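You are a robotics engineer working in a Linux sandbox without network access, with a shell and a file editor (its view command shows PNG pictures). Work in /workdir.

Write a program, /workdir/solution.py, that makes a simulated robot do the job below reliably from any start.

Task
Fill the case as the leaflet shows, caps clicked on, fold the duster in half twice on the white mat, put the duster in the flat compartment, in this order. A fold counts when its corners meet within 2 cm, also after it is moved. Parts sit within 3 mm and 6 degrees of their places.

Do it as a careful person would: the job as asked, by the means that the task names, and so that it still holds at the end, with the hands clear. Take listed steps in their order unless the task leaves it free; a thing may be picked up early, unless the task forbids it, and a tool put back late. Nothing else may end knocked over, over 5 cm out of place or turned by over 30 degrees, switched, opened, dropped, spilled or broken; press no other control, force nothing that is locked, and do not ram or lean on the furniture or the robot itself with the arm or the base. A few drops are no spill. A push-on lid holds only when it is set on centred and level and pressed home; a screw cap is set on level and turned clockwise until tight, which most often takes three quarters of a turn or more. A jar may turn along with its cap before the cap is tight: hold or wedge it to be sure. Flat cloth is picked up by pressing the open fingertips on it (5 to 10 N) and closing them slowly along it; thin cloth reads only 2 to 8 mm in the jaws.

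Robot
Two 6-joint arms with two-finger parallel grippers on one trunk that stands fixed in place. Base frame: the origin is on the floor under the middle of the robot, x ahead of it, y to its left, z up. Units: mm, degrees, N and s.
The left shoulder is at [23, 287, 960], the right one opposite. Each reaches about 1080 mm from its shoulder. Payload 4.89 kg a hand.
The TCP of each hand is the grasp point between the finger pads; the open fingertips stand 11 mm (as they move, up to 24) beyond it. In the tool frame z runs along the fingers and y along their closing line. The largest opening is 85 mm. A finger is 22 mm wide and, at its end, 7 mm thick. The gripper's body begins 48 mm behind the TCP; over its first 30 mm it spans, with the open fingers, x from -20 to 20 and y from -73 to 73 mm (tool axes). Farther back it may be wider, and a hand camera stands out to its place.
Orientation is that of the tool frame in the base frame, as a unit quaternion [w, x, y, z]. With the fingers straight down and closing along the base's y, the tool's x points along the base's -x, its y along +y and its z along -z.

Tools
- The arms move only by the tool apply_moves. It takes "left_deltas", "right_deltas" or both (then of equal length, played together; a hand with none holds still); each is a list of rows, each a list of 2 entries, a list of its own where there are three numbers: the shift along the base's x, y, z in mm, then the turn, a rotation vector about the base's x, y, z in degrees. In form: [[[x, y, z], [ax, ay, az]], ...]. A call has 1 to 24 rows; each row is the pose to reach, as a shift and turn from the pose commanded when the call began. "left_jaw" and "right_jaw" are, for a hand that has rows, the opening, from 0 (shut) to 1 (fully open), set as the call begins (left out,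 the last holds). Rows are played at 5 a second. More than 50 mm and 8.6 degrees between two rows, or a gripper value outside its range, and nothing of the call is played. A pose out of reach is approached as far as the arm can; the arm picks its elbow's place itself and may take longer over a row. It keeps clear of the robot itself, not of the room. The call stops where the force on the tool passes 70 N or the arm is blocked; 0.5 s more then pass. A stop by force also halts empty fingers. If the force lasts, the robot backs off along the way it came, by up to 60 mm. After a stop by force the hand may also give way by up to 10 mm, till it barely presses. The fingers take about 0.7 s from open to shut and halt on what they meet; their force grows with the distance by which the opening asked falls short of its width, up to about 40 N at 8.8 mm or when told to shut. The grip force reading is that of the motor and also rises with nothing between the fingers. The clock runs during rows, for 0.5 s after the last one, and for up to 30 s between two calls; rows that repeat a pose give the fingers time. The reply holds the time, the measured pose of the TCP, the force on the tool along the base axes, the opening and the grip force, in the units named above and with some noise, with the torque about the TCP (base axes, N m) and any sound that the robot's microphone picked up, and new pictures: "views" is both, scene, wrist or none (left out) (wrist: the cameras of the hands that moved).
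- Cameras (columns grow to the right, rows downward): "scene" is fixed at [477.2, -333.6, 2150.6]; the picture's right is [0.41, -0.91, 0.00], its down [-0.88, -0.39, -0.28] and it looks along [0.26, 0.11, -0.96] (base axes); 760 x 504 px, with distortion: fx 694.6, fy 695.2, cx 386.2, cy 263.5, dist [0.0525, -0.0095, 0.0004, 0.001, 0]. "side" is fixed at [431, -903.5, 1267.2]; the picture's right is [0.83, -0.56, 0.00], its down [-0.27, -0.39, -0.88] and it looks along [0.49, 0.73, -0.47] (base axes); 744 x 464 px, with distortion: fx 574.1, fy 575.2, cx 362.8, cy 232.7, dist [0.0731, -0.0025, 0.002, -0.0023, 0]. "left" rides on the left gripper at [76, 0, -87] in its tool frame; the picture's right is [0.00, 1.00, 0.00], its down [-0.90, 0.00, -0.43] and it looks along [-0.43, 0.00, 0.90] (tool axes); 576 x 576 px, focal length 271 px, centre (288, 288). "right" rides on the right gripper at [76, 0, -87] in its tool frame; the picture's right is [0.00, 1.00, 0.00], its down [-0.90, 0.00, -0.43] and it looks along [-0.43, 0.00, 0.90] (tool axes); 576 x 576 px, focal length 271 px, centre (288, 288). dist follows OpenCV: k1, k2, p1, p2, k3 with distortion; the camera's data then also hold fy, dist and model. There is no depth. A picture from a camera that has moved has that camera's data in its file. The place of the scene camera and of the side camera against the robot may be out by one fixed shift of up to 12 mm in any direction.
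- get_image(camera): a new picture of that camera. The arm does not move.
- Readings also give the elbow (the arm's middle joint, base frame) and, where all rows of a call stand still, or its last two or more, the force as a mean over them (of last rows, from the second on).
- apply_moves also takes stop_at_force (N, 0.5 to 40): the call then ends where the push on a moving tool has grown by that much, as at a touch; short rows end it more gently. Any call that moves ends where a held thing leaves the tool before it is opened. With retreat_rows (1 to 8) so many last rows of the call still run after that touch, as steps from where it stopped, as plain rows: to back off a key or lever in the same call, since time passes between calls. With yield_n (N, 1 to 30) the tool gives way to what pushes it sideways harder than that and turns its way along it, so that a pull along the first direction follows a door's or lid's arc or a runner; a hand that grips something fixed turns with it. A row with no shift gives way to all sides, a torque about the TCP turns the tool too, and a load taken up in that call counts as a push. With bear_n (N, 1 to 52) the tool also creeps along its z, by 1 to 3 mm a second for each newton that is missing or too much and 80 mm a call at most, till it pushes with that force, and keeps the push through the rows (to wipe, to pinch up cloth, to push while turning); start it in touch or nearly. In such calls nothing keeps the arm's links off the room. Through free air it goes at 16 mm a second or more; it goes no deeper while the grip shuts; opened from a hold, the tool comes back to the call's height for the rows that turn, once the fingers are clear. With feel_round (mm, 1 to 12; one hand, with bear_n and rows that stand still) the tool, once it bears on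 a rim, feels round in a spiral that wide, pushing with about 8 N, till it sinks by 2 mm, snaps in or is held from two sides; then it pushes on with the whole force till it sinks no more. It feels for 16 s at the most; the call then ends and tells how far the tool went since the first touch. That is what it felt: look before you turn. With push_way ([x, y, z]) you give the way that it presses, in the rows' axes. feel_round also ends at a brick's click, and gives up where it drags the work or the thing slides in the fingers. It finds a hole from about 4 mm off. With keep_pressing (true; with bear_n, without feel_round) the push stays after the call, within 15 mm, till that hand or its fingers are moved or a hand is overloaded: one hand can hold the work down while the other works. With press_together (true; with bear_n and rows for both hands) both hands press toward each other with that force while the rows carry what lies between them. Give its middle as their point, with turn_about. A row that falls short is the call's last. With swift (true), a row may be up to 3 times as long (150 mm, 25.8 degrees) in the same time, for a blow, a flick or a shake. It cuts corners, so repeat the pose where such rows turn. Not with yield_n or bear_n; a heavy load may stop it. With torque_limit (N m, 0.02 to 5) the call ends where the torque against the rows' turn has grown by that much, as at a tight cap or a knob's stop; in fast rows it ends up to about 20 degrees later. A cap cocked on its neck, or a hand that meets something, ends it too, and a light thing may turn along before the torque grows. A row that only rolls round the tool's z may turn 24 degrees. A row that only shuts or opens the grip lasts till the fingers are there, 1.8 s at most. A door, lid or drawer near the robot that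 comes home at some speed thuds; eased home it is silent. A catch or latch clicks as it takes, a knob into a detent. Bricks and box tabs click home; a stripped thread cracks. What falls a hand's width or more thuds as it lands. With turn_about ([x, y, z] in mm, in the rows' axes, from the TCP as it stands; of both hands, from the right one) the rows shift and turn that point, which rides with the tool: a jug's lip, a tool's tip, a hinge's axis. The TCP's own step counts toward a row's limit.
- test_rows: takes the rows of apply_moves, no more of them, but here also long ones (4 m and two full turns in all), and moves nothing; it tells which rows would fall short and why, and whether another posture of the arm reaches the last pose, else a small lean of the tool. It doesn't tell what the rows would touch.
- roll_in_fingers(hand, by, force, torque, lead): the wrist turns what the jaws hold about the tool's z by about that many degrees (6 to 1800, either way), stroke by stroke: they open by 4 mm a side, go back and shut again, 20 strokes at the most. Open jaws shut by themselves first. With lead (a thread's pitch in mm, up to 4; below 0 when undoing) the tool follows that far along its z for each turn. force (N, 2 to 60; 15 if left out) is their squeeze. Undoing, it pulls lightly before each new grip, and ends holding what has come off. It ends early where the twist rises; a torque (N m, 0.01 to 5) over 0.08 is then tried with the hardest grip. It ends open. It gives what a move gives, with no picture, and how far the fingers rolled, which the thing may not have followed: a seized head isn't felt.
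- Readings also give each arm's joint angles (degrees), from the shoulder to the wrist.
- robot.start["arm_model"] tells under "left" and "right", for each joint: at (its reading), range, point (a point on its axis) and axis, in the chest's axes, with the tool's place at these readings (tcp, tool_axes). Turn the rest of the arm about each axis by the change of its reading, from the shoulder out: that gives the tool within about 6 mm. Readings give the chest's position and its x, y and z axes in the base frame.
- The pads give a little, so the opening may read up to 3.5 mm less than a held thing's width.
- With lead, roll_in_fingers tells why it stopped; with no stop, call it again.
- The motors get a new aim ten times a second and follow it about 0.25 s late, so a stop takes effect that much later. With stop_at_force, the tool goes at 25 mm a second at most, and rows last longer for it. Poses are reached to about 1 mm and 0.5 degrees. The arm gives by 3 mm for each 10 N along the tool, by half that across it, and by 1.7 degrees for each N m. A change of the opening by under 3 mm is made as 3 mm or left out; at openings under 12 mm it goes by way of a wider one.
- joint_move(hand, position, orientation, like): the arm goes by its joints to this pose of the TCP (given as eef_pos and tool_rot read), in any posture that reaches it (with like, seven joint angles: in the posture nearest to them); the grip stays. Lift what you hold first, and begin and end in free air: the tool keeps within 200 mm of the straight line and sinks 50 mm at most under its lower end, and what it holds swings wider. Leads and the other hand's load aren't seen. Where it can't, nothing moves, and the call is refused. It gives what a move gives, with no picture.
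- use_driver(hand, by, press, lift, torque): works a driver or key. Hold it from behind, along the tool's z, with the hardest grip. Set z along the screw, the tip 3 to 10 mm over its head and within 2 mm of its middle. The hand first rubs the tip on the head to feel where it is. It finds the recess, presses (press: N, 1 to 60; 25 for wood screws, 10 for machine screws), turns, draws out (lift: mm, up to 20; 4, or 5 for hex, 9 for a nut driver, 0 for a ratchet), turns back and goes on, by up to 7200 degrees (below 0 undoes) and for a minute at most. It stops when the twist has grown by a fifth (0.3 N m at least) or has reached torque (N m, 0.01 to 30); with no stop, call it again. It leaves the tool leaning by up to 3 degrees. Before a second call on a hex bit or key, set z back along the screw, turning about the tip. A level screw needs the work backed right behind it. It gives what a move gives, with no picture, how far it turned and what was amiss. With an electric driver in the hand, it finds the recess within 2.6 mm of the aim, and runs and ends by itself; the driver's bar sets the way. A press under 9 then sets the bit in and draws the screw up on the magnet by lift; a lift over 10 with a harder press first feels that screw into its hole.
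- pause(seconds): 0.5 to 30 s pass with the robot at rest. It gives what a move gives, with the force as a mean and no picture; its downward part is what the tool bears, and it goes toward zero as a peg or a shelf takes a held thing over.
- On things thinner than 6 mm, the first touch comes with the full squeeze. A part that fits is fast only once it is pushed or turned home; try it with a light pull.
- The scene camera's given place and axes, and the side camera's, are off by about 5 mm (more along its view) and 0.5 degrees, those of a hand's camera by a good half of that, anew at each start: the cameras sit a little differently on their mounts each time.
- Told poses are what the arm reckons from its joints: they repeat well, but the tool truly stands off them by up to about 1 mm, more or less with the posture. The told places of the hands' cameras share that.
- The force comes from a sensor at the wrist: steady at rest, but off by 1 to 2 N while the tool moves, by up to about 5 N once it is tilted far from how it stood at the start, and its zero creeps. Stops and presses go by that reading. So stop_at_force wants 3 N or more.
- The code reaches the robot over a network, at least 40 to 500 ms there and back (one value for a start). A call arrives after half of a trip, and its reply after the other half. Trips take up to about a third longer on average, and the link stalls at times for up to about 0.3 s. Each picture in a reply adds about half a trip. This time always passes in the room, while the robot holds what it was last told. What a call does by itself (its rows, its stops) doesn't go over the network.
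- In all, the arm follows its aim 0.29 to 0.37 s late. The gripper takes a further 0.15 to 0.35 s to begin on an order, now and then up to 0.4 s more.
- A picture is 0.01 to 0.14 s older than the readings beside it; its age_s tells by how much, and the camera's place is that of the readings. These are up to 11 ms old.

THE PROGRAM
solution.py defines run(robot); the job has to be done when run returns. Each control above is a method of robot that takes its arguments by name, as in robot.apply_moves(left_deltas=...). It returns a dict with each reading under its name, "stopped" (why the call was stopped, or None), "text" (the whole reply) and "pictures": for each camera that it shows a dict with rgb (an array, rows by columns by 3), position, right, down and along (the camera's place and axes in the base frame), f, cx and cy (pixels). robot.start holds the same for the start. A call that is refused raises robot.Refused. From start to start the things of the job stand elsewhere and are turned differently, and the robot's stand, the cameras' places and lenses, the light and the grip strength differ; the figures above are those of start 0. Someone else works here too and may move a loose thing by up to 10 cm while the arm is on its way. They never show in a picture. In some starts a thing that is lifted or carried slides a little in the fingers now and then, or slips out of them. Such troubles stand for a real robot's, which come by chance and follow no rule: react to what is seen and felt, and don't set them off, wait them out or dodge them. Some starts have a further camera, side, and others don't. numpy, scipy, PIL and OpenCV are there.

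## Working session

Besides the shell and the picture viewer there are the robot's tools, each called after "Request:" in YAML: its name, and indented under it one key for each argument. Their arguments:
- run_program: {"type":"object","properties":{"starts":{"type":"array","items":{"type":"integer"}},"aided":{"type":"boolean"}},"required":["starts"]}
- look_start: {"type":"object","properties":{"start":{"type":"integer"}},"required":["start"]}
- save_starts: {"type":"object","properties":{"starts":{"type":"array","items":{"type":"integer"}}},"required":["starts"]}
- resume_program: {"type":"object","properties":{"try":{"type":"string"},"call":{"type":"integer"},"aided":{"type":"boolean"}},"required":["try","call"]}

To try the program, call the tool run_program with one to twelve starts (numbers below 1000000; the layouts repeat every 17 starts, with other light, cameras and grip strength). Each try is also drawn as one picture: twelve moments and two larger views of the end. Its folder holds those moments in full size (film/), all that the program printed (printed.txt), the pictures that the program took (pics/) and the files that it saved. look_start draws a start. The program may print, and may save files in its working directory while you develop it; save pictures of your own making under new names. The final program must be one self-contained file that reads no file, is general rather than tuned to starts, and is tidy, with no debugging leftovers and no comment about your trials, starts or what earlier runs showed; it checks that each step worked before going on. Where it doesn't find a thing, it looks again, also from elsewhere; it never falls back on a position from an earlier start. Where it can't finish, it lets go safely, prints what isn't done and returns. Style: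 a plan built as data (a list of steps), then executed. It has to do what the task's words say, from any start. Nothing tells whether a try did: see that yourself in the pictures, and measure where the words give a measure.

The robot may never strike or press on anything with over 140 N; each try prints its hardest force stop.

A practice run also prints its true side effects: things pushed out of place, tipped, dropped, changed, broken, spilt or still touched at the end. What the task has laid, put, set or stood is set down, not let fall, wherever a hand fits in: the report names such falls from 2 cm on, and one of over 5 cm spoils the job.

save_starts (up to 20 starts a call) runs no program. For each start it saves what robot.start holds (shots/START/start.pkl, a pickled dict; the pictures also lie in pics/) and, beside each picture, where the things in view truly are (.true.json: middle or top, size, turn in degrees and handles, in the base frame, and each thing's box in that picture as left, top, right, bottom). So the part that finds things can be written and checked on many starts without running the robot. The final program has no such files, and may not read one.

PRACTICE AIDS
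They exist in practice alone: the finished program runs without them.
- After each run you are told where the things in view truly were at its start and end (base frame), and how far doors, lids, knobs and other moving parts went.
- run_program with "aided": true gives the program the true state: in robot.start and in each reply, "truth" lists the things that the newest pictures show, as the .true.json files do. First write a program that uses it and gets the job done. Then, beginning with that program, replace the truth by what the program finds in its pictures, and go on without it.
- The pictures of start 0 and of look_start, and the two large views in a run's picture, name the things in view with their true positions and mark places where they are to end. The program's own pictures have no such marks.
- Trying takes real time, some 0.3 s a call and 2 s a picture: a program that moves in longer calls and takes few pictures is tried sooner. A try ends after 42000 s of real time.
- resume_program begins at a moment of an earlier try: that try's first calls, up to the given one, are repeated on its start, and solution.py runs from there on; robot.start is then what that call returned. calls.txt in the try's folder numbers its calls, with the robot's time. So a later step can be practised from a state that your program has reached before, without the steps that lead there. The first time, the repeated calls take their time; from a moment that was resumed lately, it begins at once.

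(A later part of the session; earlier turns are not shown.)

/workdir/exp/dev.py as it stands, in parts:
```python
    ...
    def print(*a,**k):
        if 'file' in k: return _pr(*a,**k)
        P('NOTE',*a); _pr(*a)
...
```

```bash
cd /workdir; cat exp/dev.py
```

```text
# ================================================================ dev hooks (not part of the final program)
import time, pickle, os, traceback, sys
np.set_printoptions(suppress=True)
T0=time.time(); DEV={'n':0,'truth':None,'img':0}
def P(*a):
    with open('log.txt','a') as f: print(*a,file=f)
def thing(name):
    r=[t for t in (DEV['truth'] or []) if t['name']==name]
    return r[0] if r else None
def true_corners():
    d=thing('duster'); return None if d is None else np.array(d['own_corners'])
_init=Rig.__init__
def _rinit(s,robot):
    if 'arm_model' not in robot.start:
        st=pickle.load(open('/workdir/shots/1/start.pkl','rb')); robot.start['arm_model']=st['arm_model']
    DEV['truth']=robot.start.get('truth'); _init(s,robot)
Rig.__init__=_rinit
_call=Rig.call
def _c(s,control,**a):
    r=_call(s,control,**a); DEV['n']+=1
    if r.get('truth'): DEV['truth']=r['truth']
    fr=[f.name for f in traceback.extract_stack()[:-1] if f.name not in('move','go','shift','stay','travel','view','run','<module>','follow','_c','wrapped','_run_module_as_main','_run_code','snap')][-2:]
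    hs=[h for h in HANDS if h+'_deltas' in a or a.get('hand')==h]
    ex=[l for l in r['text'].split('\n') if not l.startswith(('left_','right_','chest','t:','left joints','right joints')) and l.strip() and control!='get_image']
    d=thing('duster') if DEV.get('cloth') else None
    P('#%d t=%.0f r=%.0f'%(DEV['n'],s.reading['t'],time.time()-T0),'/'.join(fr),control if control!='apply_moves' else '',*['%s%s F%s g%.1f/%.0f'%(h[0],s.position(h),s.force(h).round(0).astype(int),s.gap(h),s.reading[h+'_gripper_force']) for h in hs],
      '' if d is None else ('%s '%str(np.array(d['own_corners']).astype(int).tolist()).replace(' ','') if DEV['cloth']>1 or control=='get_image' else '')+'%.2f z%d'%(d['lies_open'],d['top_z']),' | '.join(ex).replace('stopped in row','STOP').replace('; the commanded pose','#').split('#')[0].replace('the force on the tool changed by as much as was asked','force')[:500])
    return r
Rig.call=_c
NAMES={'red eyepiece':'red eyepiece','yellow eyepiece':'yellow eyepiece','blue eyepiece':'blue eyepiece','brass extender tube':'tube','lens fluid bottle':'bottle','orange dust blower':'blower','white eye cap':'white cap','green tube cap':'green cap','teal bottle cap':'teal cap'}
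def tr(name): return [(t['centre'],t['tilt']) for t in (DEV['truth'] or []) if NAMES.get(t['name'])==name]
def spy(owner,name,after=None):
    f=owner[name] if isinstance(owner,dict) else getattr(owner,name)
    def wrapped(*a,**k):
        if after is None: P('=====',name,[x for x in a[1:] if isinstance(x,(str,int,float))])
        r=f(*a,**k)
        if after: P('  >>',name,after(r,*a))
        return r
    if isinstance(owner,dict): owner[name]=wrapped
    else: setattr(owner,name,wrapped)
spy(Bench,'seat'); spy(Bench,'cap'); spy(Bench,'survey'); spy(Bench,'stand_up'); spy(Bench,'grasp',lambda r,s,n,*a:(r,n,s.rig.gap(RIGHT),tr(n))); spy(globals(),'find_lying',lambda r,v,n,*l:(n,r and (r[0].round(),round(r[1])),tr(n))); spy(Bench,'press')
spy(Bench,'plan_hold',lambda r,*a:np.round(r))
spy(Bench,'lower',lambda r,*a:round(r,1))
spy(Bench,'shows',lambda r,s,n,*a:(r,tr(n)))
spy(Bench,'follow_case',lambda r,s:(s.case.middle.round(1),round(s.case.yaw,2)))
spy(Bench,'notice',lambda r,s,v:(len(r),len(s.loose),sum(s.left.values()),'WRONG' if DEV['truth'] and any(tr(n) and min(norm(np.array(c[:2])-p) for c,_ in tr(n))>10 for n,p in s.loose) else '',' '.join('%s%s'%(n[:3]+n[-3:],p.round().astype(int).tolist()) for n,p in s.loose)))
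spy(globals(),'fit_part',lambda r,v,n,f:(n,r.round(1),(r-f[:2]).round(1),min([(np.array(c[:2])-r).round(1).tolist() for c,_ in tr(n)],key=norm,default=None)))
spy(globals(),'fit_mount',lambda r,s,*a:(r[0].round(2),r[1].round(1),round(r[2],2),[len(d) for _,d in s]))
if 1:
    _oi=Outline.__init__
    def _o(s,plan,*a,**k):
        name='o%03d'%DEV['n']; C=true_corners()
        im=np.clip(plan.rgb[:,:,::-1]*(215/np.percentile(plan.rgb,97)),0,255).astype(np.uint8).copy()
        pickle.dump(dict(rgb=plan.rgb.astype(np.uint8),seen=plan.seen,origin=plan.origin,scale=plan.scale,true=C),open(name+'.pkl','wb'))
        try: _oi(s,plan,*a,**k)
        except Trouble: cv2.imwrite(name+'.png',im); raise
        cv2.polylines(im,[plan.cell(s.points).round().astype(np.int32)],True,(0,255,0),1)
        if C is not None:
            for i,c in enumerate(C): cv2.circle(im,tuple(plan.cell(c).round().astype(int).tolist()),4,(0,0,255),-1 if c[2]<747 else 1)
        im=np.ascontiguousarray(im.transpose(1,0,2)[::-1,::-1]); H,W=im.shape[:2]
        cv2.putText(im,'cover %.2f %s'%(s.cover,'' if s.whole else 'cut'),(200,90),0,0.9,(0,255,255),2)
        cv2.imwrite(name+'.png',im[60:-60,20:-80]); P('OUTLINE',name,'cover %.3f'%s.cover,'whole',s.whole,'ear %.0f'%norm(np.subtract(*s.ear())),*quad(s))
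    Outline.__init__=_o
    for _n in ('spread','lay_triangle','unroll','stroke','halve','quarter','stow','lay_halves'): spy(Duster,_n)
    spy(Duster,'take_end',lambda r,s:'lean %d L%.1f/%.0f'%(r,s.rig.gap(LEFT),s.rig.reading['left_gripper_force']))
    spy(Duster,'take_fold',lambda r,s,d:'%s D%d L%.1f/%.0f'%(r,d,s.rig.gap(LEFT),s.rig.reading['left_gripper_force']))
    spy(Duster,'follow_case',lambda r,s,*a:(r.middle.round(1),round(r.yaw,1)))
    _lm=Duster.locate_mat
    def _m(s): DEV['cloth']=2; P('===== locate_mat'); return _lm(s)
    Duster.locate_mat=_m
    _pr=print
    def print(*a,**k):
        if 'file' in k: return _pr(*a,**k)
        P('NOTE',*a); _pr(*a)
    spy(Duster,'pinch',lambda r,s,g,*a:(r,' '.join('%s%.1f/%.0f(rise %.1f lean %.0f)'%(h[0].upper(),s.rig.gap(h),s.rig.reading[h+'_gripper_force'],g[h].rise,np.degrees(np.arccos(min(1,-g[h].upright.apply(UP)[2])))) for h in g)))
    _di=Dangle.__init__
    def _d(s,views,top):
        name='o%03d'%DEV['n']; C=true_corners(); pickle.dump(dict(views=[v.__dict__ for v in views],top=top,true=C),open('d%03d.pkl'%DEV['n'],'wb'))
        ims=[v.rgb[:,:,::-1].copy() for v in views]
        try:
            _di(s,views,top)
            if s.end is None: return P('DANGLE none')
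            s.hold=s.inside(BITE)
            for v,im in zip(views,ims):
                cv2.circle(im,tuple(v.project(s.hold).round().astype(int).tolist()),2,(0,255,0),-1)
                cv2.line(im,*[tuple(v.project(s.hold+at(heading(s.bearing)*k,0)).round().astype(int).tolist()) for k in (-22,22)],(0,255,255),1)
            P('DANGLE',name,'len %.0f'%norm(s.offset),'end',s.offset.round(),'bearing',s.bearing,'' if C is None else 'true %d %s'%(np.linalg.norm(C-s.end,axis=1).argmin(),(C[np.linalg.norm(C-s.end,axis=1).argmin()]-s.end).round()))
        finally:
            cuts=[]
            for v,im in zip(views,ims):
                for c in ([] if C is None else C): cv2.circle(im,tuple(v.project(c).round().astype(int).tolist()),3,(0,0,255),1)
                x=int(np.clip(v.project(top-UP*300)[0],97,479)); cuts.append(im[:520,x-97:x+97][::-1,::-1])
            cv2.imwrite(name+'.png',np.hstack(cuts))
    Dangle.__init__=_d
    spy(Duster,'catch',lambda r,s,h,d,t,dp:(r,dp,'tent' if t else '','%s%.1f/%.0f'%(h[0].upper(),s.rig.gap(h),s.rig.reading[h+'_gripper_force']),None if true_corners() is None else min((s.rig.rotation(h).inv().apply(c-s.rig.position(h)).round().tolist() for c in true_corners()),key=norm)))
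    spy(Duster,'pluck',lambda r,s,o:(r,'L%.1f/%.0f'%(s.rig.gap(LEFT),s.rig.reading['left_gripper_force'])))
    def snap(s,tag):
        ims=[]
        for c in (LEFT,RIGHT,'scene','side'):
            try: v=s.rig.view(c)
            except Exception: continue
            im=v.rgb[:,:,::-1].copy()
            if c=='scene':
                x,y=v.project((s.tips(LEFT)+s.tips(RIGHT))/2-UP*80).astype(int); x=np.clip(x,200,560); y=np.clip(y,200,304); im=im[y-200:y+200,x-200:x+200]
            if c in HANDS: im=np.ascontiguousarray(np.rot90(im,-SIDES[c]))
            ims.append(cv2.resize(im,(560,560)))
        for k,im in enumerate(ims): cv2.imwrite('o%03d%s%d.png'%(DEV['n'],tag,k),im)
        C=true_corners()
        if C is not None: P('NOTE',tag,'span %.0f'%norm(s.tips(LEFT)-s.tips(RIGHT)),(C-(s.tips(LEFT)+s.tips(RIGHT))/2).round().astype(int).tolist())
    _lt=Duster.lay_triangle
    def _t(s):
        C=true_corners()
        if C is not None and DEV.get('cloth'):
            s.rig.call('get_image',camera='scene'); C=true_corners()
            P('NOTE level span %.0f'%norm(s.tips(LEFT)-s.tips(RIGHT)),(C-(s.tips(LEFT)+s.tips(RIGHT))/2).round().astype(int).tolist())
        return _lt(s)
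    Duster.lay_triangle=_t
    spy(Outline,'misfit',lambda r,*a:round(r,1))
    def quad(s):
        if s.cover<0.2: return []
        Q=s.corners(); C=true_corners(); out=['\n  QUAD sides',[round(norm(Q[i]-Q[i-1])) for i in (1,2,3,0)],'gaps',[round(np.linalg.norm(s.points-q,axis=1).min()) for q in Q]]
        if C is not None:
            D=sorted(round(norm(a-b)) for a,b in itertools.combinations(C,2))
            out+=['TRUE d',D if D[0]<45 else '',str([(C[i]-at(Q[np.linalg.norm(Q-C[i,:2],axis=1).argmin()],742)).round().astype(int).tolist() for i in range(4)]).replace(' ','')]
        return out
def cloth_setup(robot):
    rig=Rig(robot); DEV['cloth']=1; b=Bench(rig)
    c=thing('eyepiece case'); m=thing('white mat')
    if c is None or m is None:
        rig.call('get_image',camera='scene'); c=thing('eyepiece case'); m=thing('white mat')
    b.case=Case(c['centre'][:2],c['yaw']+90)
    b.tops={n:BED+KINDS[n].height+3 for n in HOLES}
    d=Duster(rig,b); d.mat=np.array(m['top'][:2])
    return rig,b,d
spy(Outline,'shortfall',lambda r,*a:r)
spy(Outline,'rumpled',lambda r,*a:r)
```

```bash
cd /workdir; cat src/a_base.py src/b_rig.py
```

```text
"""Fill the eyepiece case, click the caps on, fold the duster twice and put it away."""
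import contextlib
import itertools
from dataclasses import dataclass

import cv2
import numpy as np
from scipy.optimize import least_squares
from scipy.spatial.transform import Rotation

LEFT, RIGHT = "left", "right"
HANDS = (LEFT, RIGHT)
UP = np.array([0.0, 0.0, 1.0])
JAW_MAX = 85.0
CAMERA = np.array([76.0, 0.0, -87.0])  # hand camera in the tool frame
TIP = 24.0  # how far the shut fingertips stand beyond the TCP


class Trouble(Exception):
    """A step cannot be finished."""


# ---------------------------------------------------------------- geometry

def vec(*values):
    return np.array(values, float)


def at(xy, z):
    return vec(xy[0], xy[1], z)


def norm(v):
    return float(np.linalg.norm(v))


def unit(v):
    return np.asarray(v, float) / max(norm(v), 1e-9)


def heading(angle):
    return vec(np.cos(np.radians(angle)), np.sin(np.radians(angle)))


def bearing(v):
    return float(np.degrees(np.arctan2(v[1], v[0])))


def wrap(angle, period=360.0):
    return (angle + period / 2) % period - period / 2


def ramp(x, zero, one):
    return np.clip((x - zero) / (one - zero), 0, 1)


def cross2(a, b):
    return a[..., 0] * b[..., 1] - a[..., 1] * b[..., 0]


def turn(axis, angle):
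    return Rotation.from_euler(axis, angle, degrees=True)


def tool(yaw=0.0, lean=0.0):
    """Fingers down, closing across the bearing `yaw`, their tips leaning towards it by `lean`."""
    return turn("z", yaw) * turn("y", -lean) * Rotation.from_quat([0, 1, 0, 0])


# ---------------------------------------------------------------- arm

class Arm:
    """Reach of one arm, from the robot's own arm model."""

    def __init__(self, model, chest):
        points = np.array(model["point"], float)
        axes = np.array(model["axis"], float)
        tcp = np.array(model["tcp"], float)
        along = np.array(model["tool_axes"], float)[2]
        flat = lambda v: v - axes[1] * (v @ axes[1])
        self.base = points[0] + chest
        self.upper = norm(flat(points[3] - points[1]))
        self.fore = norm(flat(points[4] - points[3]))
        self.hand = float((tcp - points[5]) @ along)
        wrist = tcp - self.hand * along
        self.knuckle = norm(wrist - points[5])
        self.offset = float((wrist - points[0]) @ axes[1])

    def plane(self, position, rotation):
        """Bearing of the arm's plane, and the way from the shoulder to the forearm's end."""
        along = rotation.apply(UP)
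        wrist = position - self.hand * along - self.base
        radius = max(norm(wrist[:2]), abs(self.offset) + 1)
        azimuth = bearing(wrist) - np.degrees(np.arcsin(self.offset / radius))
        normal = at(heading(azimuth + 90), 0)
        end = wrist - self.offset * normal - self.knuckle * unit(np.cross(along, normal))
        return azimuth, end

    def slack(self, position, rotation):
        """Millimetres that the arm has to spare at this pose, before it is stretched out or meets its shoulder."""
        wrist = position - self.hand * rotation.apply(UP) - self.base
        return min(self.upper + self.fore - norm(self.plane(position, rotation)[1]),
                   norm(wrist[:2]) - 280 + 0.8 * max(wrist[2] - 72, 0))

    def radial(self, position):
        return bearing(np.asarray(position)[:2] - self.base[:2])

    def eased(self, position, rotation, slack=18.0):
        """The rotation, leaned outwards or inwards no more than it takes to reach the position."""
        axis = at(heading(self.radial(position) - 90), 0)
        outwards = 1 if norm(position[:2] - self.base[:2]) > 500 else -1
        for lean in outwards * np.arange(0, 62, 2):
            leaned = Rotation.from_rotvec(axis * lean, degrees=True) * rotation
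            if self.slack(position, leaned) >= slack:
                break
        return leaned

    def bend(self, position, rotation):
        """Angle of the first wrist joint, which ends at 273 degrees."""
        azimuth, end = self.plane(position, rotation)
        out, along, reach = at(heading(azimuth), 0), rotation.apply(UP), norm(end)
        fore = np.arccos(np.clip((self.fore ** 2 + reach ** 2 - self.upper ** 2) / (2 * self.fore * reach), -1, 1))
        return float(np.degrees(np.arctan2(end @ out, end[2]) + fore + np.arctan2(along @ out, -along[2])))

    def skew(self, position, rotation):
        """Angle between the hand and the arm's plane; at 90 degrees the wrist locks."""
        normal = at(heading(self.plane(position, rotation)[0] + 90), 0)
        return float(np.degrees(np.arcsin(abs(rotation.apply(UP) @ normal))))

    def twist(self, position, rotation):
        """Turn of the last wrist joint, 0 with the camera towards the shoulder."""
        normal = at(heading(self.plane(position, rotation)[0] + 90), 0)
        local = rotation.inv().apply(normal)
        return float(np.degrees(np.arctan2(-local[0], local[1])))


# ---------------------------------------------------------------- cameras

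class View:
    """One picture with the camera's place and lens."""

    def __init__(self, picture, mount=None, jaws_open=False):
        self.rgb = np.ascontiguousarray(picture["rgb"])
        self.free = np.ones(self.rgb.shape[:2], np.uint8)  # where the picture shows the room
        if mount is not None:
            self.free[318:] = 0
            self.free[318:440, 212:364] = jaws_open
        self.told_position = np.array(picture["position"], float)
        told = np.column_stack([picture[k] for k in ("right", "down", "along")])
        self.told_axes = Rotation.from_matrix(told).as_matrix()
        self.focal = vec(picture["f"], picture.get("fy", picture["f"]))
        self.centre = vec(picture["cx"], picture["cy"]) - 0.5
        self.dist = np.array(picture.get("dist", np.zeros(5)), float)
        self.correct(np.zeros(6) if mount is None else mount)

    def correct(self, mount):
        """Apply a shift (mm) and a turn (degrees) of the camera, both in its own axes."""
        self.position = self.told_position + self.told_axes @ mount[:3]
        self.axes = self.told_axes @ Rotation.from_rotvec(mount[3:], degrees=True).as_matrix()

    def project(self, points):
        local = (np.asarray(points, float) - self.position) @ self.axes
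        depth = np.maximum(local[..., 2], 1.0)
        x, y = np.clip(local[..., 0] / depth, -2, 2), np.clip(local[..., 1] / depth, -2, 2)
        k1, k2, p1, p2, k3 = self.dist
        r2 = x * x + y * y
        gain = 1 + r2 * (k1 + r2 * (k2 + r2 * k3))
        bent = np.stack([x * gain + 2 * p1 * x * y + p2 * (r2 + 2 * x * x),
                         y * gain + 2 * p2 * x * y + p1 * (r2 + 2 * y * y)], -1)
        return bent * self.focal + self.centre

    def on_plane(self, pixels, z):
        """Where the rays through the pixels meet the height z."""
        pixels = np.asarray(pixels, float)
        scaled = ((pixels - self.centre) / self.focal).reshape(-1, 1, 2)
        ideal = cv2.undistortPoints(scaled, np.eye(3), self.dist).reshape(pixels.shape)
        rays = np.concatenate([ideal, np.ones_like(ideal[..., :1])], -1) @ self.axes.T
        return self.position + rays * ((z - self.position[2]) / rays[..., 2])[..., None]

    def sees(self, pixels):
        """Whether pixels lie in the picture and are not known to be hidden."""
        inside = ((pixels >= 2) & (pixels < vec(*self.free.shape[::-1]) - 3)).all(-1)
        return inside & (self.sample(pixels, self.free) > 0)

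    def hide(self, points):
        """Take what lies behind a solid, given by points round it, for unseen."""
        cv2.fillConvexPoly(self.free, cv2.convexHull(self.project(points).round().astype(np.int32)), 0)

    def sample(self, pixels, image=None):
        image = self.rgb if image is None else image
        grid = np.asarray(pixels, np.float32)
        flat = grid.reshape(-1, grid.shape[-2] if grid.ndim > 1 else 1, 2)
        values = cv2.remap(image, flat, None, cv2.INTER_LINEAR, borderMode=cv2.BORDER_REPLICATE)
        return values.reshape(grid.shape[:-1] + image.shape[2:])


class Plan:
    """A picture redrawn as a ground plan at one height; columns run along x, rows along y."""

    def __init__(self, view, middle, half, z, scale=1.0):
        self.view, self.scale = view, scale
        self.origin = np.asarray(middle[:2], float) - half
        xs, ys = (np.arange(0, 2 * h, scale) for h in np.broadcast_to(half, 2))
        x, y = np.meshgrid(xs + self.origin[0], ys + self.origin[1])
        self.pixels = view.project(np.stack([x, y, np.full_like(x, z)], -1))
        self.seen = view.sees(self.pixels)

    def of(self, image):
        """An image that is aligned with the picture, redrawn; zero where the picture shows nothing."""
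        values = self.view.sample(self.pixels, image.astype(np.float32))
        values[~self.seen] = 0
        return values

    @property
    def rgb(self):
        return self.of(self.view.rgb)

    def ring_mean(self, image, inner, outer):
        """For each cell, the mean of the redrawn image over a ring (mm) round it."""
        reach = np.arange(-np.ceil(outer / self.scale), np.ceil(outer / self.scale) + 1) * self.scale
        radius = np.hypot(*np.meshgrid(reach, reach))
        soft = self.scale / 2
        kernel = ramp(radius, outer + soft, outer - soft) * (ramp(radius, inner - soft, inner + soft) if inner else 1)
        return cv2.filter2D(self.of(image), -1, kernel / kernel.sum(), borderType=cv2.BORDER_CONSTANT)

    def peaks(self, score, least, apart, count):
        """(score, place) of the best cells, at least `apart` mm from each other."""
        score, found = score.astype(np.float32), []
        while len(found) < count:
            _, best, _, cell = cv2.minMaxLoc(score)
            if best < least:
                break
            found.append((best, self.place(cell)))
            cv2.circle(score, cell, int(apart / self.scale), 0, -1)
        return found

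    def place(self, cells):
        return self.origin + np.asarray(cells, float) * self.scale

    def places(self):
        return self.place(np.stack(np.indices(self.seen.shape)[::-1], -1))

    def cell(self, places):
        return (np.asarray(places, float)[..., :2] - self.origin) / self.scale


# ---------------------------------------------------------------- motion

class Rig:
    """The robot's controls, with absolute poses and the latest readings."""

    def __init__(self, robot):
        self.robot = robot
        self.reading = robot.start
        chest = np.array(robot.start["chest position"], float)
        self.arms = {hand: Arm(robot.start["arm_model"][hand], chest) for hand in HANDS}
        self.mounts = {hand: np.zeros(6) for hand in HANDS}
        self.snaps = 0

    def position(self, hand):
        return np.array(self.reading[hand + "_eef_pos"], float)

    def rotation(self, hand):
        w, x, y, z = self.reading[hand + "_tool_rot"]
        return Rotation.from_quat([x, y, z, w])

    def force(self, hand):
        return np.array(self.reading[hand + "_contact_force"], float)

    def gap(self, hand):
        return float(self.reading[hand + "_finger_gap"])

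    def call(self, control, **arguments):
        reply = getattr(self.robot, control)(**arguments)
        if LEFT + "_eef_pos" in reply:
            self.reading = reply
        self.snaps += any(sound in str(reply.get("heard")) for sound in ("snap", "click"))
        return reply

    def view(self, camera):
        reply = self.call("get_image", camera=camera)
        return View(reply["pictures"][camera], self.mounts.get(camera), camera in HANDS and self.gap(camera) > 80)

    def turning(self, hand, start, end):
        """Rotation along a leg as a function of its fraction, never through the wrist's stop."""
        first, last = (self.arms[hand].twist(*pose) for pose in (start, end))
        roll = first - last if abs(first - last) > 130 else 0.0
        rest = (end[1] * turn("z", -roll) * start[1].inv()).as_rotvec()
        angle = abs(roll) + np.degrees(norm(rest))
        return angle, lambda f: Rotation.from_rotvec(rest * f) * start[1] * turn("z", roll * f)

    def move(self, paths, jaw=None, step=46.0, spin=8.0, dwell=0, **options):
        """Take each hand through its list of (position, rotation); None keeps either as it is.

        Returns why the robot stopped early, or None.
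        """
        rows = {hand: [] for hand in paths}
        now = {hand: (self.position(hand), self.rotation(hand)) for hand in paths}
        for leg in zip(*paths.values()):
            ends = {hand: (now[hand][0] if p is None else np.asarray(p, float),
                           now[hand][1] if r is None else r) for hand, (p, r) in zip(paths, leg)}
            turns = {hand: self.turning(hand, now[hand], ends[hand]) for hand in paths}
            count = max(max(norm(ends[h][0] - now[h][0]) / step, turns[h][0] / spin) for h in paths)
            count = max(1, int(np.ceil(count - 1e-6)))
            for hand in paths:
                shift = ends[hand][0] - now[hand][0]
                rows[hand] += [(now[hand][0] + shift * i / count, turns[hand][1](i / count))
                               for i in range(1, count + 1)]
            now = ends
        for poses in rows.values():
            poses += poses[-1:] * dwell
        total = len(next(iter(rows.values())))
        size = int(np.ceil(total / np.ceil(total / 24)))
        origins = {hand: (self.position(hand), self.rotation(hand)) for hand in paths}
        for first in range(0, total, size):
            arguments = dict(options)
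            for hand, poses in rows.items():
                p0, r0 = poses[first - 1] if first else origins[hand]
                arguments[hand + "_deltas"] = [
                    [(p - p0).tolist(), (r * r0.inv()).as_rotvec(degrees=True).tolist()]
                    for p, r in poses[first:first + size]]
                opening = jaw.get(hand) if isinstance(jaw, dict) else jaw
                if opening is not None:
                    arguments[hand + "_jaw"] = float(np.clip(opening / JAW_MAX, 0, 1))
            stopped = self.call("apply_moves", **arguments)["stopped"]
            if stopped:
                return stopped
        return None

    def go(self, hand, position=None, rotation=None, **options):
        return self.move({hand: [(position, rotation)]}, **options)

    def shift(self, hands, by, **options):
        return self.move({hand: [(self.position(hand) + by, None)] for hand in hands}, **options)

    def stay(self, hands, **options):
        return self.move({hand: [(None, None)] for hand in hands}, **options)

    def travel(self, goals, level, **options):
        """Go to each hand's (position, rotation), sideways only at or above the height `level`."""
        paths = {}
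        for hand, (position, rotation) in goals.items():
            arm, here, held = self.arms[hand], self.position(hand), self.rotation(hand)
            rise, above = at(here, max(here[2], level)), at(position, max(position[2], level))
            paths[hand] = [(rise, arm.eased(rise, held, 8)), (above, arm.eased(above, rotation, 8)),
                           (position, rotation)]
        stands = {hand: [self.position(hand)] + [p for p, _ in path] for hand, path in paths.items()}
        legs = [i for i in range(3) if i == 1 or any(norm(s[i + 1] - s[i]) > 1 for s in stands.values())]
        return self.move({hand: [path[i] for i in legs] for hand, path in paths.items()}, **options)

    def viewpoint(self, hand, target, distance, yaw, lean=0.0):
        """Tool pose that has the target in the middle of the free part of the hand's picture."""
        ray = turn("y", -6).apply(UP)
        for extra in range(0, 45, 3):
            rotation = tool(yaw, lean + extra)
            position = target - rotation.apply(CAMERA + ray * distance)
            if self.arms[hand].slack(position, rotation) > 15:
                break
        return position, rotation
```

```bash
cd /workdir; cat tmp/looks.py; cat tmp/fake_air.py | head -80; ls exp; cat tmp/sum.py | head -40
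```

```text
import sys,json,glob,os
exec(open('/workdir/exp/clean_v1.py').read())
def load(f):
    j=json.load(open(f[:-4]+'.json')); j['rgb']=cv2.imread(f)[:,:,::-1].copy(); return View(j,np.zeros(6),True)
MATS={35:(690,300),36:(740,250),39:(690,300),41:(690,300),43:(740,200),45:(790,300)}
def looks(k):
    out=[]; mat=vec(*MATS[k]); hang=0
    for f in sorted(glob.glob('/workdir/runs/068_start%d/pics/*.png'%k),key=lambda f:int(os.path.basename(f).split('_')[0])):
        n=int(os.path.basename(f).split('_')[0])
        if n<150 or not f.endswith(('left.png','right.png')): continue
        v=load(f)
        if v.axes[2,2]>-0.6: hang+=1; continue
        if f.endswith('right.png'): continue
        out.append((n,hang//3,v,mat)); hang=0
    return out
if __name__=='__main__':
    ims=[]
    for k in map(int,sys.argv[1:]):
        last=None
        for n,h,v,mat in looks(k):
            plan=Plan(v,mat+(-5,20),250,FLOOR+1)
            try: o=Outline(Plan(v,mat,340,FLOOR+1))
            except Trouble: continue
            if last is not None and not h and norm(o.middle-last.middle)<4 and abs(o.cover-last.cover)<0.02: continue
            last=o
            im=np.clip(plan.rgb[:,:,::-1]*(225/np.percentile(plan.rgb,97)),0,255).astype(np.uint8); im=np.ascontiguousarray(im.transpose(1,0,2)[::-1,::-1])
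            im=cv2.resize(im,(250,250),interpolation=cv2.INTER_AREA)
            cv2.putText(im,'%d#%d %s %.2f'%(k,n,'H%d'%h if h else '',o.cover),(3,16),0,0.55,(0,0,255) if h else (0,255,255),2)
            if o.cover>0.8: cv2.putText(im,'mis %.0f'%o.misfit(SIDE-4,SIDE-4,EAR),(3,240),0,0.55,(0,255,255),2)
            ims.append(im)
    while len(ims)%8: ims.append(ims[0]*0)
    cv2.imwrite('/workdir/tmp/m.png',np.vstack([np.hstack(ims[i:i+8]) for i in range(0,len(ims),8)]))
import sys; sys.path.insert(0,'/workdir/tmp')
from fake import *
import cv2, traceback
os.makedirs('/tmp/fk',exist_ok=True); os.chdir('/tmp/fk'); os.system('rm -f /tmp/fk/*')
G={}; exec(compile(open('/workdir/solution.py').read(),'solution.py','exec'),G); globals().update({k:v for k,v in G.items() if k[0]!='_'})
ST={}
class PP(Plan):
    def __init__(s,view,target,half,z):
        s.scale=1.0; s.origin=target[:2]-half; s.view=view; s.seen=np.ones((680,680),bool); im=np.full((680,680,3),200,np.uint8)
        cv2.fillPoly(im,[s.cell(ST['mat']+np.array(ST['shapes'].pop(0))).astype(np.int32)],(110,60,150)); s._rgb=im.astype(np.float32)
    rgb=property(lambda s:s._rgb)
G['Plan']=PP
class DD:
    def __init__(s,views,top): s.end=top-UP*ST["len"].pop(0)+vec(10,-10,0); s.bearing=ST["bear"]; s.offset=s.end-top+vec(0,50,0)
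    def inside(s,d): return s.end+UP*(d-19)
G['Dangle']=DD; Duster.follow_case=lambda s,*a:s.bench.case; Duster.lies_flat=lambda s:s.outline.cover>0.9; Outline.misfit=lambda *a:0; Outline.shortfall=lambda s:0; Rig.gap=(lambda g:lambda s,h:max(g(s,h),3))(Rig.gap); Duster.find=lambda s:s.look(s.mat,400); G['snap']=lambda *a:0
class F2(Fake):
    def apply_moves(s,**a):
        fr=[f.name for f in traceback.extract_stack()[:-1] if f.name not in('move','go','shift','stay','travel','view','run','follow','_c','wrapped','carry','call')][-1]
        rows={}
        for h in HANDS:
            if h+'_deltas' not in a: continue
            p0=np.array(s.r[h+'_eef_pos']); q=s.r[h+'_tool_rot']; r0=Ro.from_quat([*q[1:],q[0]]); arm=ST['rig'].arms[h]; last=arm.twist(p0,r0)
            for d,t in a[h+'_deltas']:
                p=p0+d; r=Ro.from_rotvec(t,degrees=True)*r0; tw=arm.twist(p,r); n=at(heading(arm.plane(p,r)[0]+90),0); z=r.apply(UP)
                w=p-z*242; end=w-100*unit(np.cross(z,n))
                m=ST['m'].setdefault((fr,h[0]),[999,0,0,0,9999,99,0]); m[0]=min(m[0],arm.slack(p,r)); m[1]=max(m[1],abs(tw)); m[2]=max(m[2],abs(tw-last)); m[3]=max(m[3],np.degrees(np.arcsin(abs(z@n)))); m[4]=min(m[4],end[2],w[2]); last=tw; m[6]=max(m[6],arm.bend(p,r)); m[5]=min(m[5],ST['b'].clearance(p,r,20,p[:2]+(200,0)))
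        return Fake.apply_moves(s,**a)
for k in map(int,sys.argv[1:]):
  ST['m']={}
  for bear,l0 in ((-80,200),(0,290),(60,250),(-40,200)):
    ST.update(bear=bear,len=[l0,350,350,350],shapes=[[(-40,-100),(30,-110),(40,100),(-30,110)],[(15,-160),(15,220),(-175,30)],[(15,-160),(115,-60),(115,120),(15,220),(-175,30)],[(15,-160),(205,30),(15,220),(-175,30)]])
    R=F2(k); rig,b,d=cloth_setup(R); ST['rig']=rig; ST['b']=b; ST['mat']=d.mat; rig.travel(PARKED,990); t0=rig.reading['t']
    d.spread(); t1=rig.reading['t']; ST['shapes']+=[(b.case.place(q)-d.mat) for q in ([(-150,76),(-15,76),(-15,340),(-150,340)],[(-150,205),(-15,205),(-15,340),(-150,340)],[(-130,-65),(5,-65),(5,65),(-130,65)])]; d.halve(); d.quarter(); d.stow()
  print('start',k,d.mat,d.hanger().round(),'time %.0f'%(rig.reading['t']-t0),' '.join('%s.%s%s'%(f,h,np.round(m).astype(int).tolist()) for (f,h),m in ST['m'].items() if os.environ.get('ALL') or m[0]<10 or m[1]>172 or m[2]>15 or m[3]>68 or m[5]<10 or m[4]<900 or m[6]>271).replace(', ',','))
  ST['m']={}
  for h in HANDS:
    rig.travel(READY,990); d.pitches={h:30}; d.carry({h:[(d.hanger(),d.wheeled(h,165))]}); d.holding={h}; ST['m']={}; d.put_down()
    print('   put_down',h,' '.join('%s.%s%s'%(f,h,np.round(m).astype(int).tolist()) for (f,h),m in ST['m'].items()).replace(', ',','))
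clean_v1.py
dev.py
e1.py
e2.py
e3.py
e4.py
lib0.py
lib1.py
lib2.py
lib3.py
old2_f_outline.py
old2_g_duster.py
old3_f_outline.py
old3_g_duster.py
old4_g_duster.py
old5_g_duster.py
old6_g_duster.py
old7_g_duster.py
old8_e_bench.py
old_f_outline.py
old_g_duster.py
queue
variant.txt
x.py
x_air.py
x_bad.py
x_case1.py
x_case2.py
x_cloth.py
x_crease.py
x_ear.py
x_end.py
x_flip.py
x_fold.py
x_fold1.py
x_full.py
x_mid.py
x_move.py
x_moved.py
x_none.py
x_nudge.py
x_page.py
x_pinch.py
x_q.py
x_reach.py
x_rel.py
x_right.py
x_scoop.py
x_spread.py
x_tent.py
x_topple.py
import sys,re,glob,os,subprocess
fs=[]
for r in sys.argv[1:]:
  for d in sorted(glob.glob('/workdir/runs/%s*'%r)):
    print('==',d.split('/')[-1]); out=''; big=False
    for l in open(d+'/log.txt'):
        l=l.rstrip()
        if l.startswith('OUTLINE'):
            w=l.split(); big=float(w[3])>0.85 or folded if 'folded' in dir() else float(w[3])>0.85; out+=' [%s %.2f]'%(w[1],float(w[3]))
        elif 'QUAD' in l and big: out+=re.sub(r', ',',',l.replace('  QUAD sides','').replace('TRUE d ',''))
        elif l.startswith('====='):
            n=l.split()[1]
            if n in('spread','lay_triangle','halve','quarter','stow'): out+='\n'+n; folded=n in('halve','quarter','stow')
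            elif n!='drape': out+=' '+n
        elif '>> scoop' in l:
            m=re.search(r"\((\w+), '(\w)\w+', ([\d.]+)",l); out+=' %s%s%s'%(m[2].upper(),m[3],'' if m[1]=='True' else '!')
        elif l.startswith('DANGLE') or '>> catch' in l or '>> pluck' in l: out+=('\n  ' if l[0]=='D' else '\n' if 'pluck' in l else ' ')+re.sub(r' +',' ',l.replace('DANGLE','').replace('>>','').replace('.0','').replace('. ',' ').replace('.]',']'))
        elif '>> take_' in l: out+=' '+l.split('>> ')[1]
        elif '>> pinch' in l: out+=' '+re.sub(r"[(']True, '|'\)|rise |lean ",'',l.split('pinch')[1]).strip()
        elif '>> shortfall' in l: out+=' short'+l.split()[-1]
        elif '>> misfit' in l and big: out+=' mis'+l.split()[-1]
        elif 'TROUB' in l or l.startswith('NOTE'): out+='\n'+l
        elif l.startswith('#') and ('STOP' in l and not re.search(r'hand\): force$',l) or 'would' in l or 'short' in l or 'leant' in l or 'reach' in l): out+=' <<%s %s>>'%(l.split()[0],re.split(r' z\d+ | g[\d./]+ (?=[a-zA-Z]{3})',l)[-1][:70])
    print(out); folded=False
    fs+=sorted(glob.glob(d+'/o*.png'))[-int(os.environ.get('N',99)):]
if os.environ.get('N')!='0': subprocess.run(['python3','/workdir/tmp/mont.py','/workdir/tmp/m.png',os.environ.get('C','7'),os.environ.get('S','0.4')]+fs)
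```

```bash
cd /workdir; grep -n "def clearance" -A32 src/e_bench.py; cat src/c_set.py | sed -n 1,94p
```

```text
177:    def clearance(self, position, rotation, gap, target):
178-        """Least distance of the hand from the other parts, the case and whatever stands behind them."""
179-        shape = hand_shape(gap)
180-        balls = position + rotation.apply(shape[:, :3])
181-        columns = self.columns(target)
182-        aside = np.linalg.norm(balls[:, None, :2] - columns[:, :2], axis=2) - columns[:, 2]
183-        parts = np.hypot(np.maximum(aside, 0), np.maximum(balls[:, 2:] - columns[:, 3], 0)).min(1)
184-        local = self.case.local(balls)
185-        outside = np.linalg.norm(np.maximum(np.abs(local) - CASE / 2, 0), axis=1)
186-        inside = np.maximum(HOLLOW / 2 - np.abs(local - COMPARTMENT), 0).min(1)
187-        case = np.hypot(outside + inside, np.maximum(balls[:, 2] - WALL, 0))
188-        limit = max(target[0] + 38, self.case.middle[0] + CASE[0] / 2)
189-        leaflet = limit + 0.33 * (balls[:, 2] - TABLE) - balls[:, 0]
190-        return float((np.minimum(np.minimum(parts, case), leaflet) - shape[:, 3]).min())
191-
192-    def hold_pose(self, name, foot, yaw, lean):
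193-        """Tool pose that holds a part whose foot is at the given point."""
194-        kind, rotation = KINDS[name], tool(yaw, lean)
195-        tip = fingertips(2 * kind.radius)
196-        if kind.grip:
197-            return foot + UP * kind.grip - rotation.apply(UP) * (tip - 13), rotation
198-        sine = np.sin(np.radians(lean))
199-        tips = foot + at(heading(yaw) * 9 * sine, 2 + 11 * abs(sine))
200-        return tips - rotation.apply(UP) * tip, rotation
201-
202-    def strain(self, pose, gap, target):
203-        """The cost of a pose for want of room; infinite where the arm does not get there."""
204-        arm = self.rig.arms[RIGHT]
205-        if arm.slack(*pose) <= 12 or abs(arm.twist(*pose)) > 166 or arm.skew(*pose) > 62:
206-            return np.inf
207-        room = self.clearance(*pose, gap, target[:2])
208-        return 3 * max(12 - room, 0) + 20 * max(3 - room, 0)
209-


# ---------------------------------------------------------------- the set and its case

@dataclass
class Kind:
    """One sort of part. All are round and stand upright; heights count from the foot."""
    radius: float
    height: float
    grip: float  # height of the finger pads' hold; 0 is as low as the table allows
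    marks: list  # rings that give it away: (colours, height, inner and outer radius, share that will do)
    edges: list  # circles that show sharply: (height, radius, degrees to each side of the camera)
    bands: list = ()  # what its side shows, the waist first: (colours, from and to which height, radius)
    count: int = 1

    @property
    def waist(self):
        return sum(self.bands[0][1:3]) / 2


def eyepiece(colour):
    marks = [(colour, 62, 11.5, 14.5, 1), ("lens", 61, 0, 8, 0.9), (f"{colour} lens dark", 44, 13, 17, 0.8)]
    bands = [(colour, 22, 33, 18.5), ("grey", 0, 22, 13), ("dark", 33, 48, 18.5), ("dark", 48, 62, 15.5)]
    return Kind(18.5, 62, 46, marks, [(62, 14.9, 180), (62, 11.1, 180)], bands)


def cap(colour, radius, count=1):
    marks = [(colour, 14, 0, radius / 2, 1), (colour, 14, radius - 4, radius - 1.5, 1),
             ("table", 7, radius + 6, radius + 10, 0.9), (f"not {colour}", 7, radius + 4, radius + 8, 1)]
    return Kind(radius, 14, 0, marks, [(14, radius - 0.1, 180)], count=count)


KINDS = {
    "blower": Kind(22.5, 102, 42, [("orange", 18, 10, 16, 1), ("orange", 43, 15, 22, 1), ("orange", 66, 11, 17, 1)],
                   [(71.5, 5.5, 80)],
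                   [("orange", 24, 62, 17), ("dark", 0, 14, 14), ("orange", 18, 23, 10), ("orange", 64, 69, 9),
                    ("dark", 78, 98, 2)]),
    "red eyepiece": eyepiece("red"),
    "yellow eyepiece": eyepiece("yellow"),
    "blue eyepiece": eyepiece("blue"),
    "tube": Kind(19.5, 78, 56, [("yellow white", 78, 16.5, 19, 1), ("yellow", 78, 16.5, 19, 0.6),
                                ("table teal white", 76, 0, 11, 0.9)], [(78, 19.1, 180), (78, 15.9, 180)],
                 [("yellow", 22, 60, 18), ("grey", 0, 22, 13), ("yellow", 60, 78, 19)]),
    "bottle": Kind(13, 80, 48, [("white", 80, 0, 7.5, 1), ("not white", 80, 10, 15, 0.35), ("teal", 30, 0, 15, 0.3),
                                ("teal white", 25, 0, 11, 0.9), ("teal white", 55, 0, 11, 0.9),
                                ("table teal", 52, 10, 12.5, 0.5), ("not white", 10, 17, 23, 0.75)],
                   [(80, 8, 180), (65, 8.2, 70), (44, 12.7, 70)],
                   [("white", 30, 45, 13), ("teal", 0, 30, 12), ("teal", 45, 62, 10), ("white", 64, 80, 8)]),
    "green cap": cap("green", 22.5),
    "white cap": cap("white", 19, 3),
    "teal cap": cap("teal", 11),
}
BULB = (43.0, vec(22.8, 22.8, 35.6))  # the blower's bulb: height of its middle, and its half axes
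TABLE = 740.0
WALL = TABLE + 24  # top of the case
RIM = TABLE + 22  # top of the block with the holes
BED = TABLE + 5  # floor of the holes and of the compartment
MAT = 336.0
CASE = vec(324, 198)
PITCH = 62.0
# Places in the case's own axes: from its middle towards the holes, and to the left of that.
DOTS = {"red": vec(34.5, PITCH), "yellow": vec(34.5, 0), "blue": vec(34.5, -PITCH)}
HOLES = {"red eyepiece": vec(60.5, PITCH), "yellow eyepiece": vec(60.5, 0), "blue eyepiece": vec(60.5, -PITCH),
         "blower": vec(125.5, PITCH), "bottle": vec(125.5, 0), "tube": vec(125.5, -PITCH)}
OVERLAP = 11.0  # how far a cap reaches down over its part
COMPARTMENT = vec(-65.5, 0)
HOLLOW = vec(182, 188)  # size of the compartment


class Case:
    def __init__(self, middle, yaw):
        self.middle, self.yaw = np.asarray(middle, float), float(yaw)

    @classmethod
    def through(cls, dots):
        """The case whose dots lie at the given places."""
        names = [name for name in DOTS if name in dots]
        case = cls((0, 0), wrap(bearing(dots[names[0]] - dots[names[-1]]) - 90))
        return cls(np.mean([dots[name] - case.place(DOTS[name]) for name in names], axis=0), case.yaw)

    def place(self, local):
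        local = np.asarray(local, float)
        return self.middle + local[..., :1] * heading(self.yaw) + local[..., 1:] * heading(self.yaw + 90)

    def local(self, places):
        return (np.asarray(places, float)[..., :2] - self.middle) @ np.column_stack(
            [heading(self.yaw), heading(self.yaw + 90)])

    def ground(self, place):
        """The point of the table, or of the case, that lies beneath a place."""
        local = self.local(place)
        if (np.abs(local - COMPARTMENT) < HOLLOW / 2).all():
            return at(place, BED)
        return at(place, RIM if (np.abs(local) < CASE / 2).all() else TABLE)
```

```bash
cd /workdir; python3 tmp/looks.py 39 45; python3 -c "
import cv2; print(cv2.imread('/workdir/tmp/m.png').shape)"
```

```text
(2000, 2000, 3)
```

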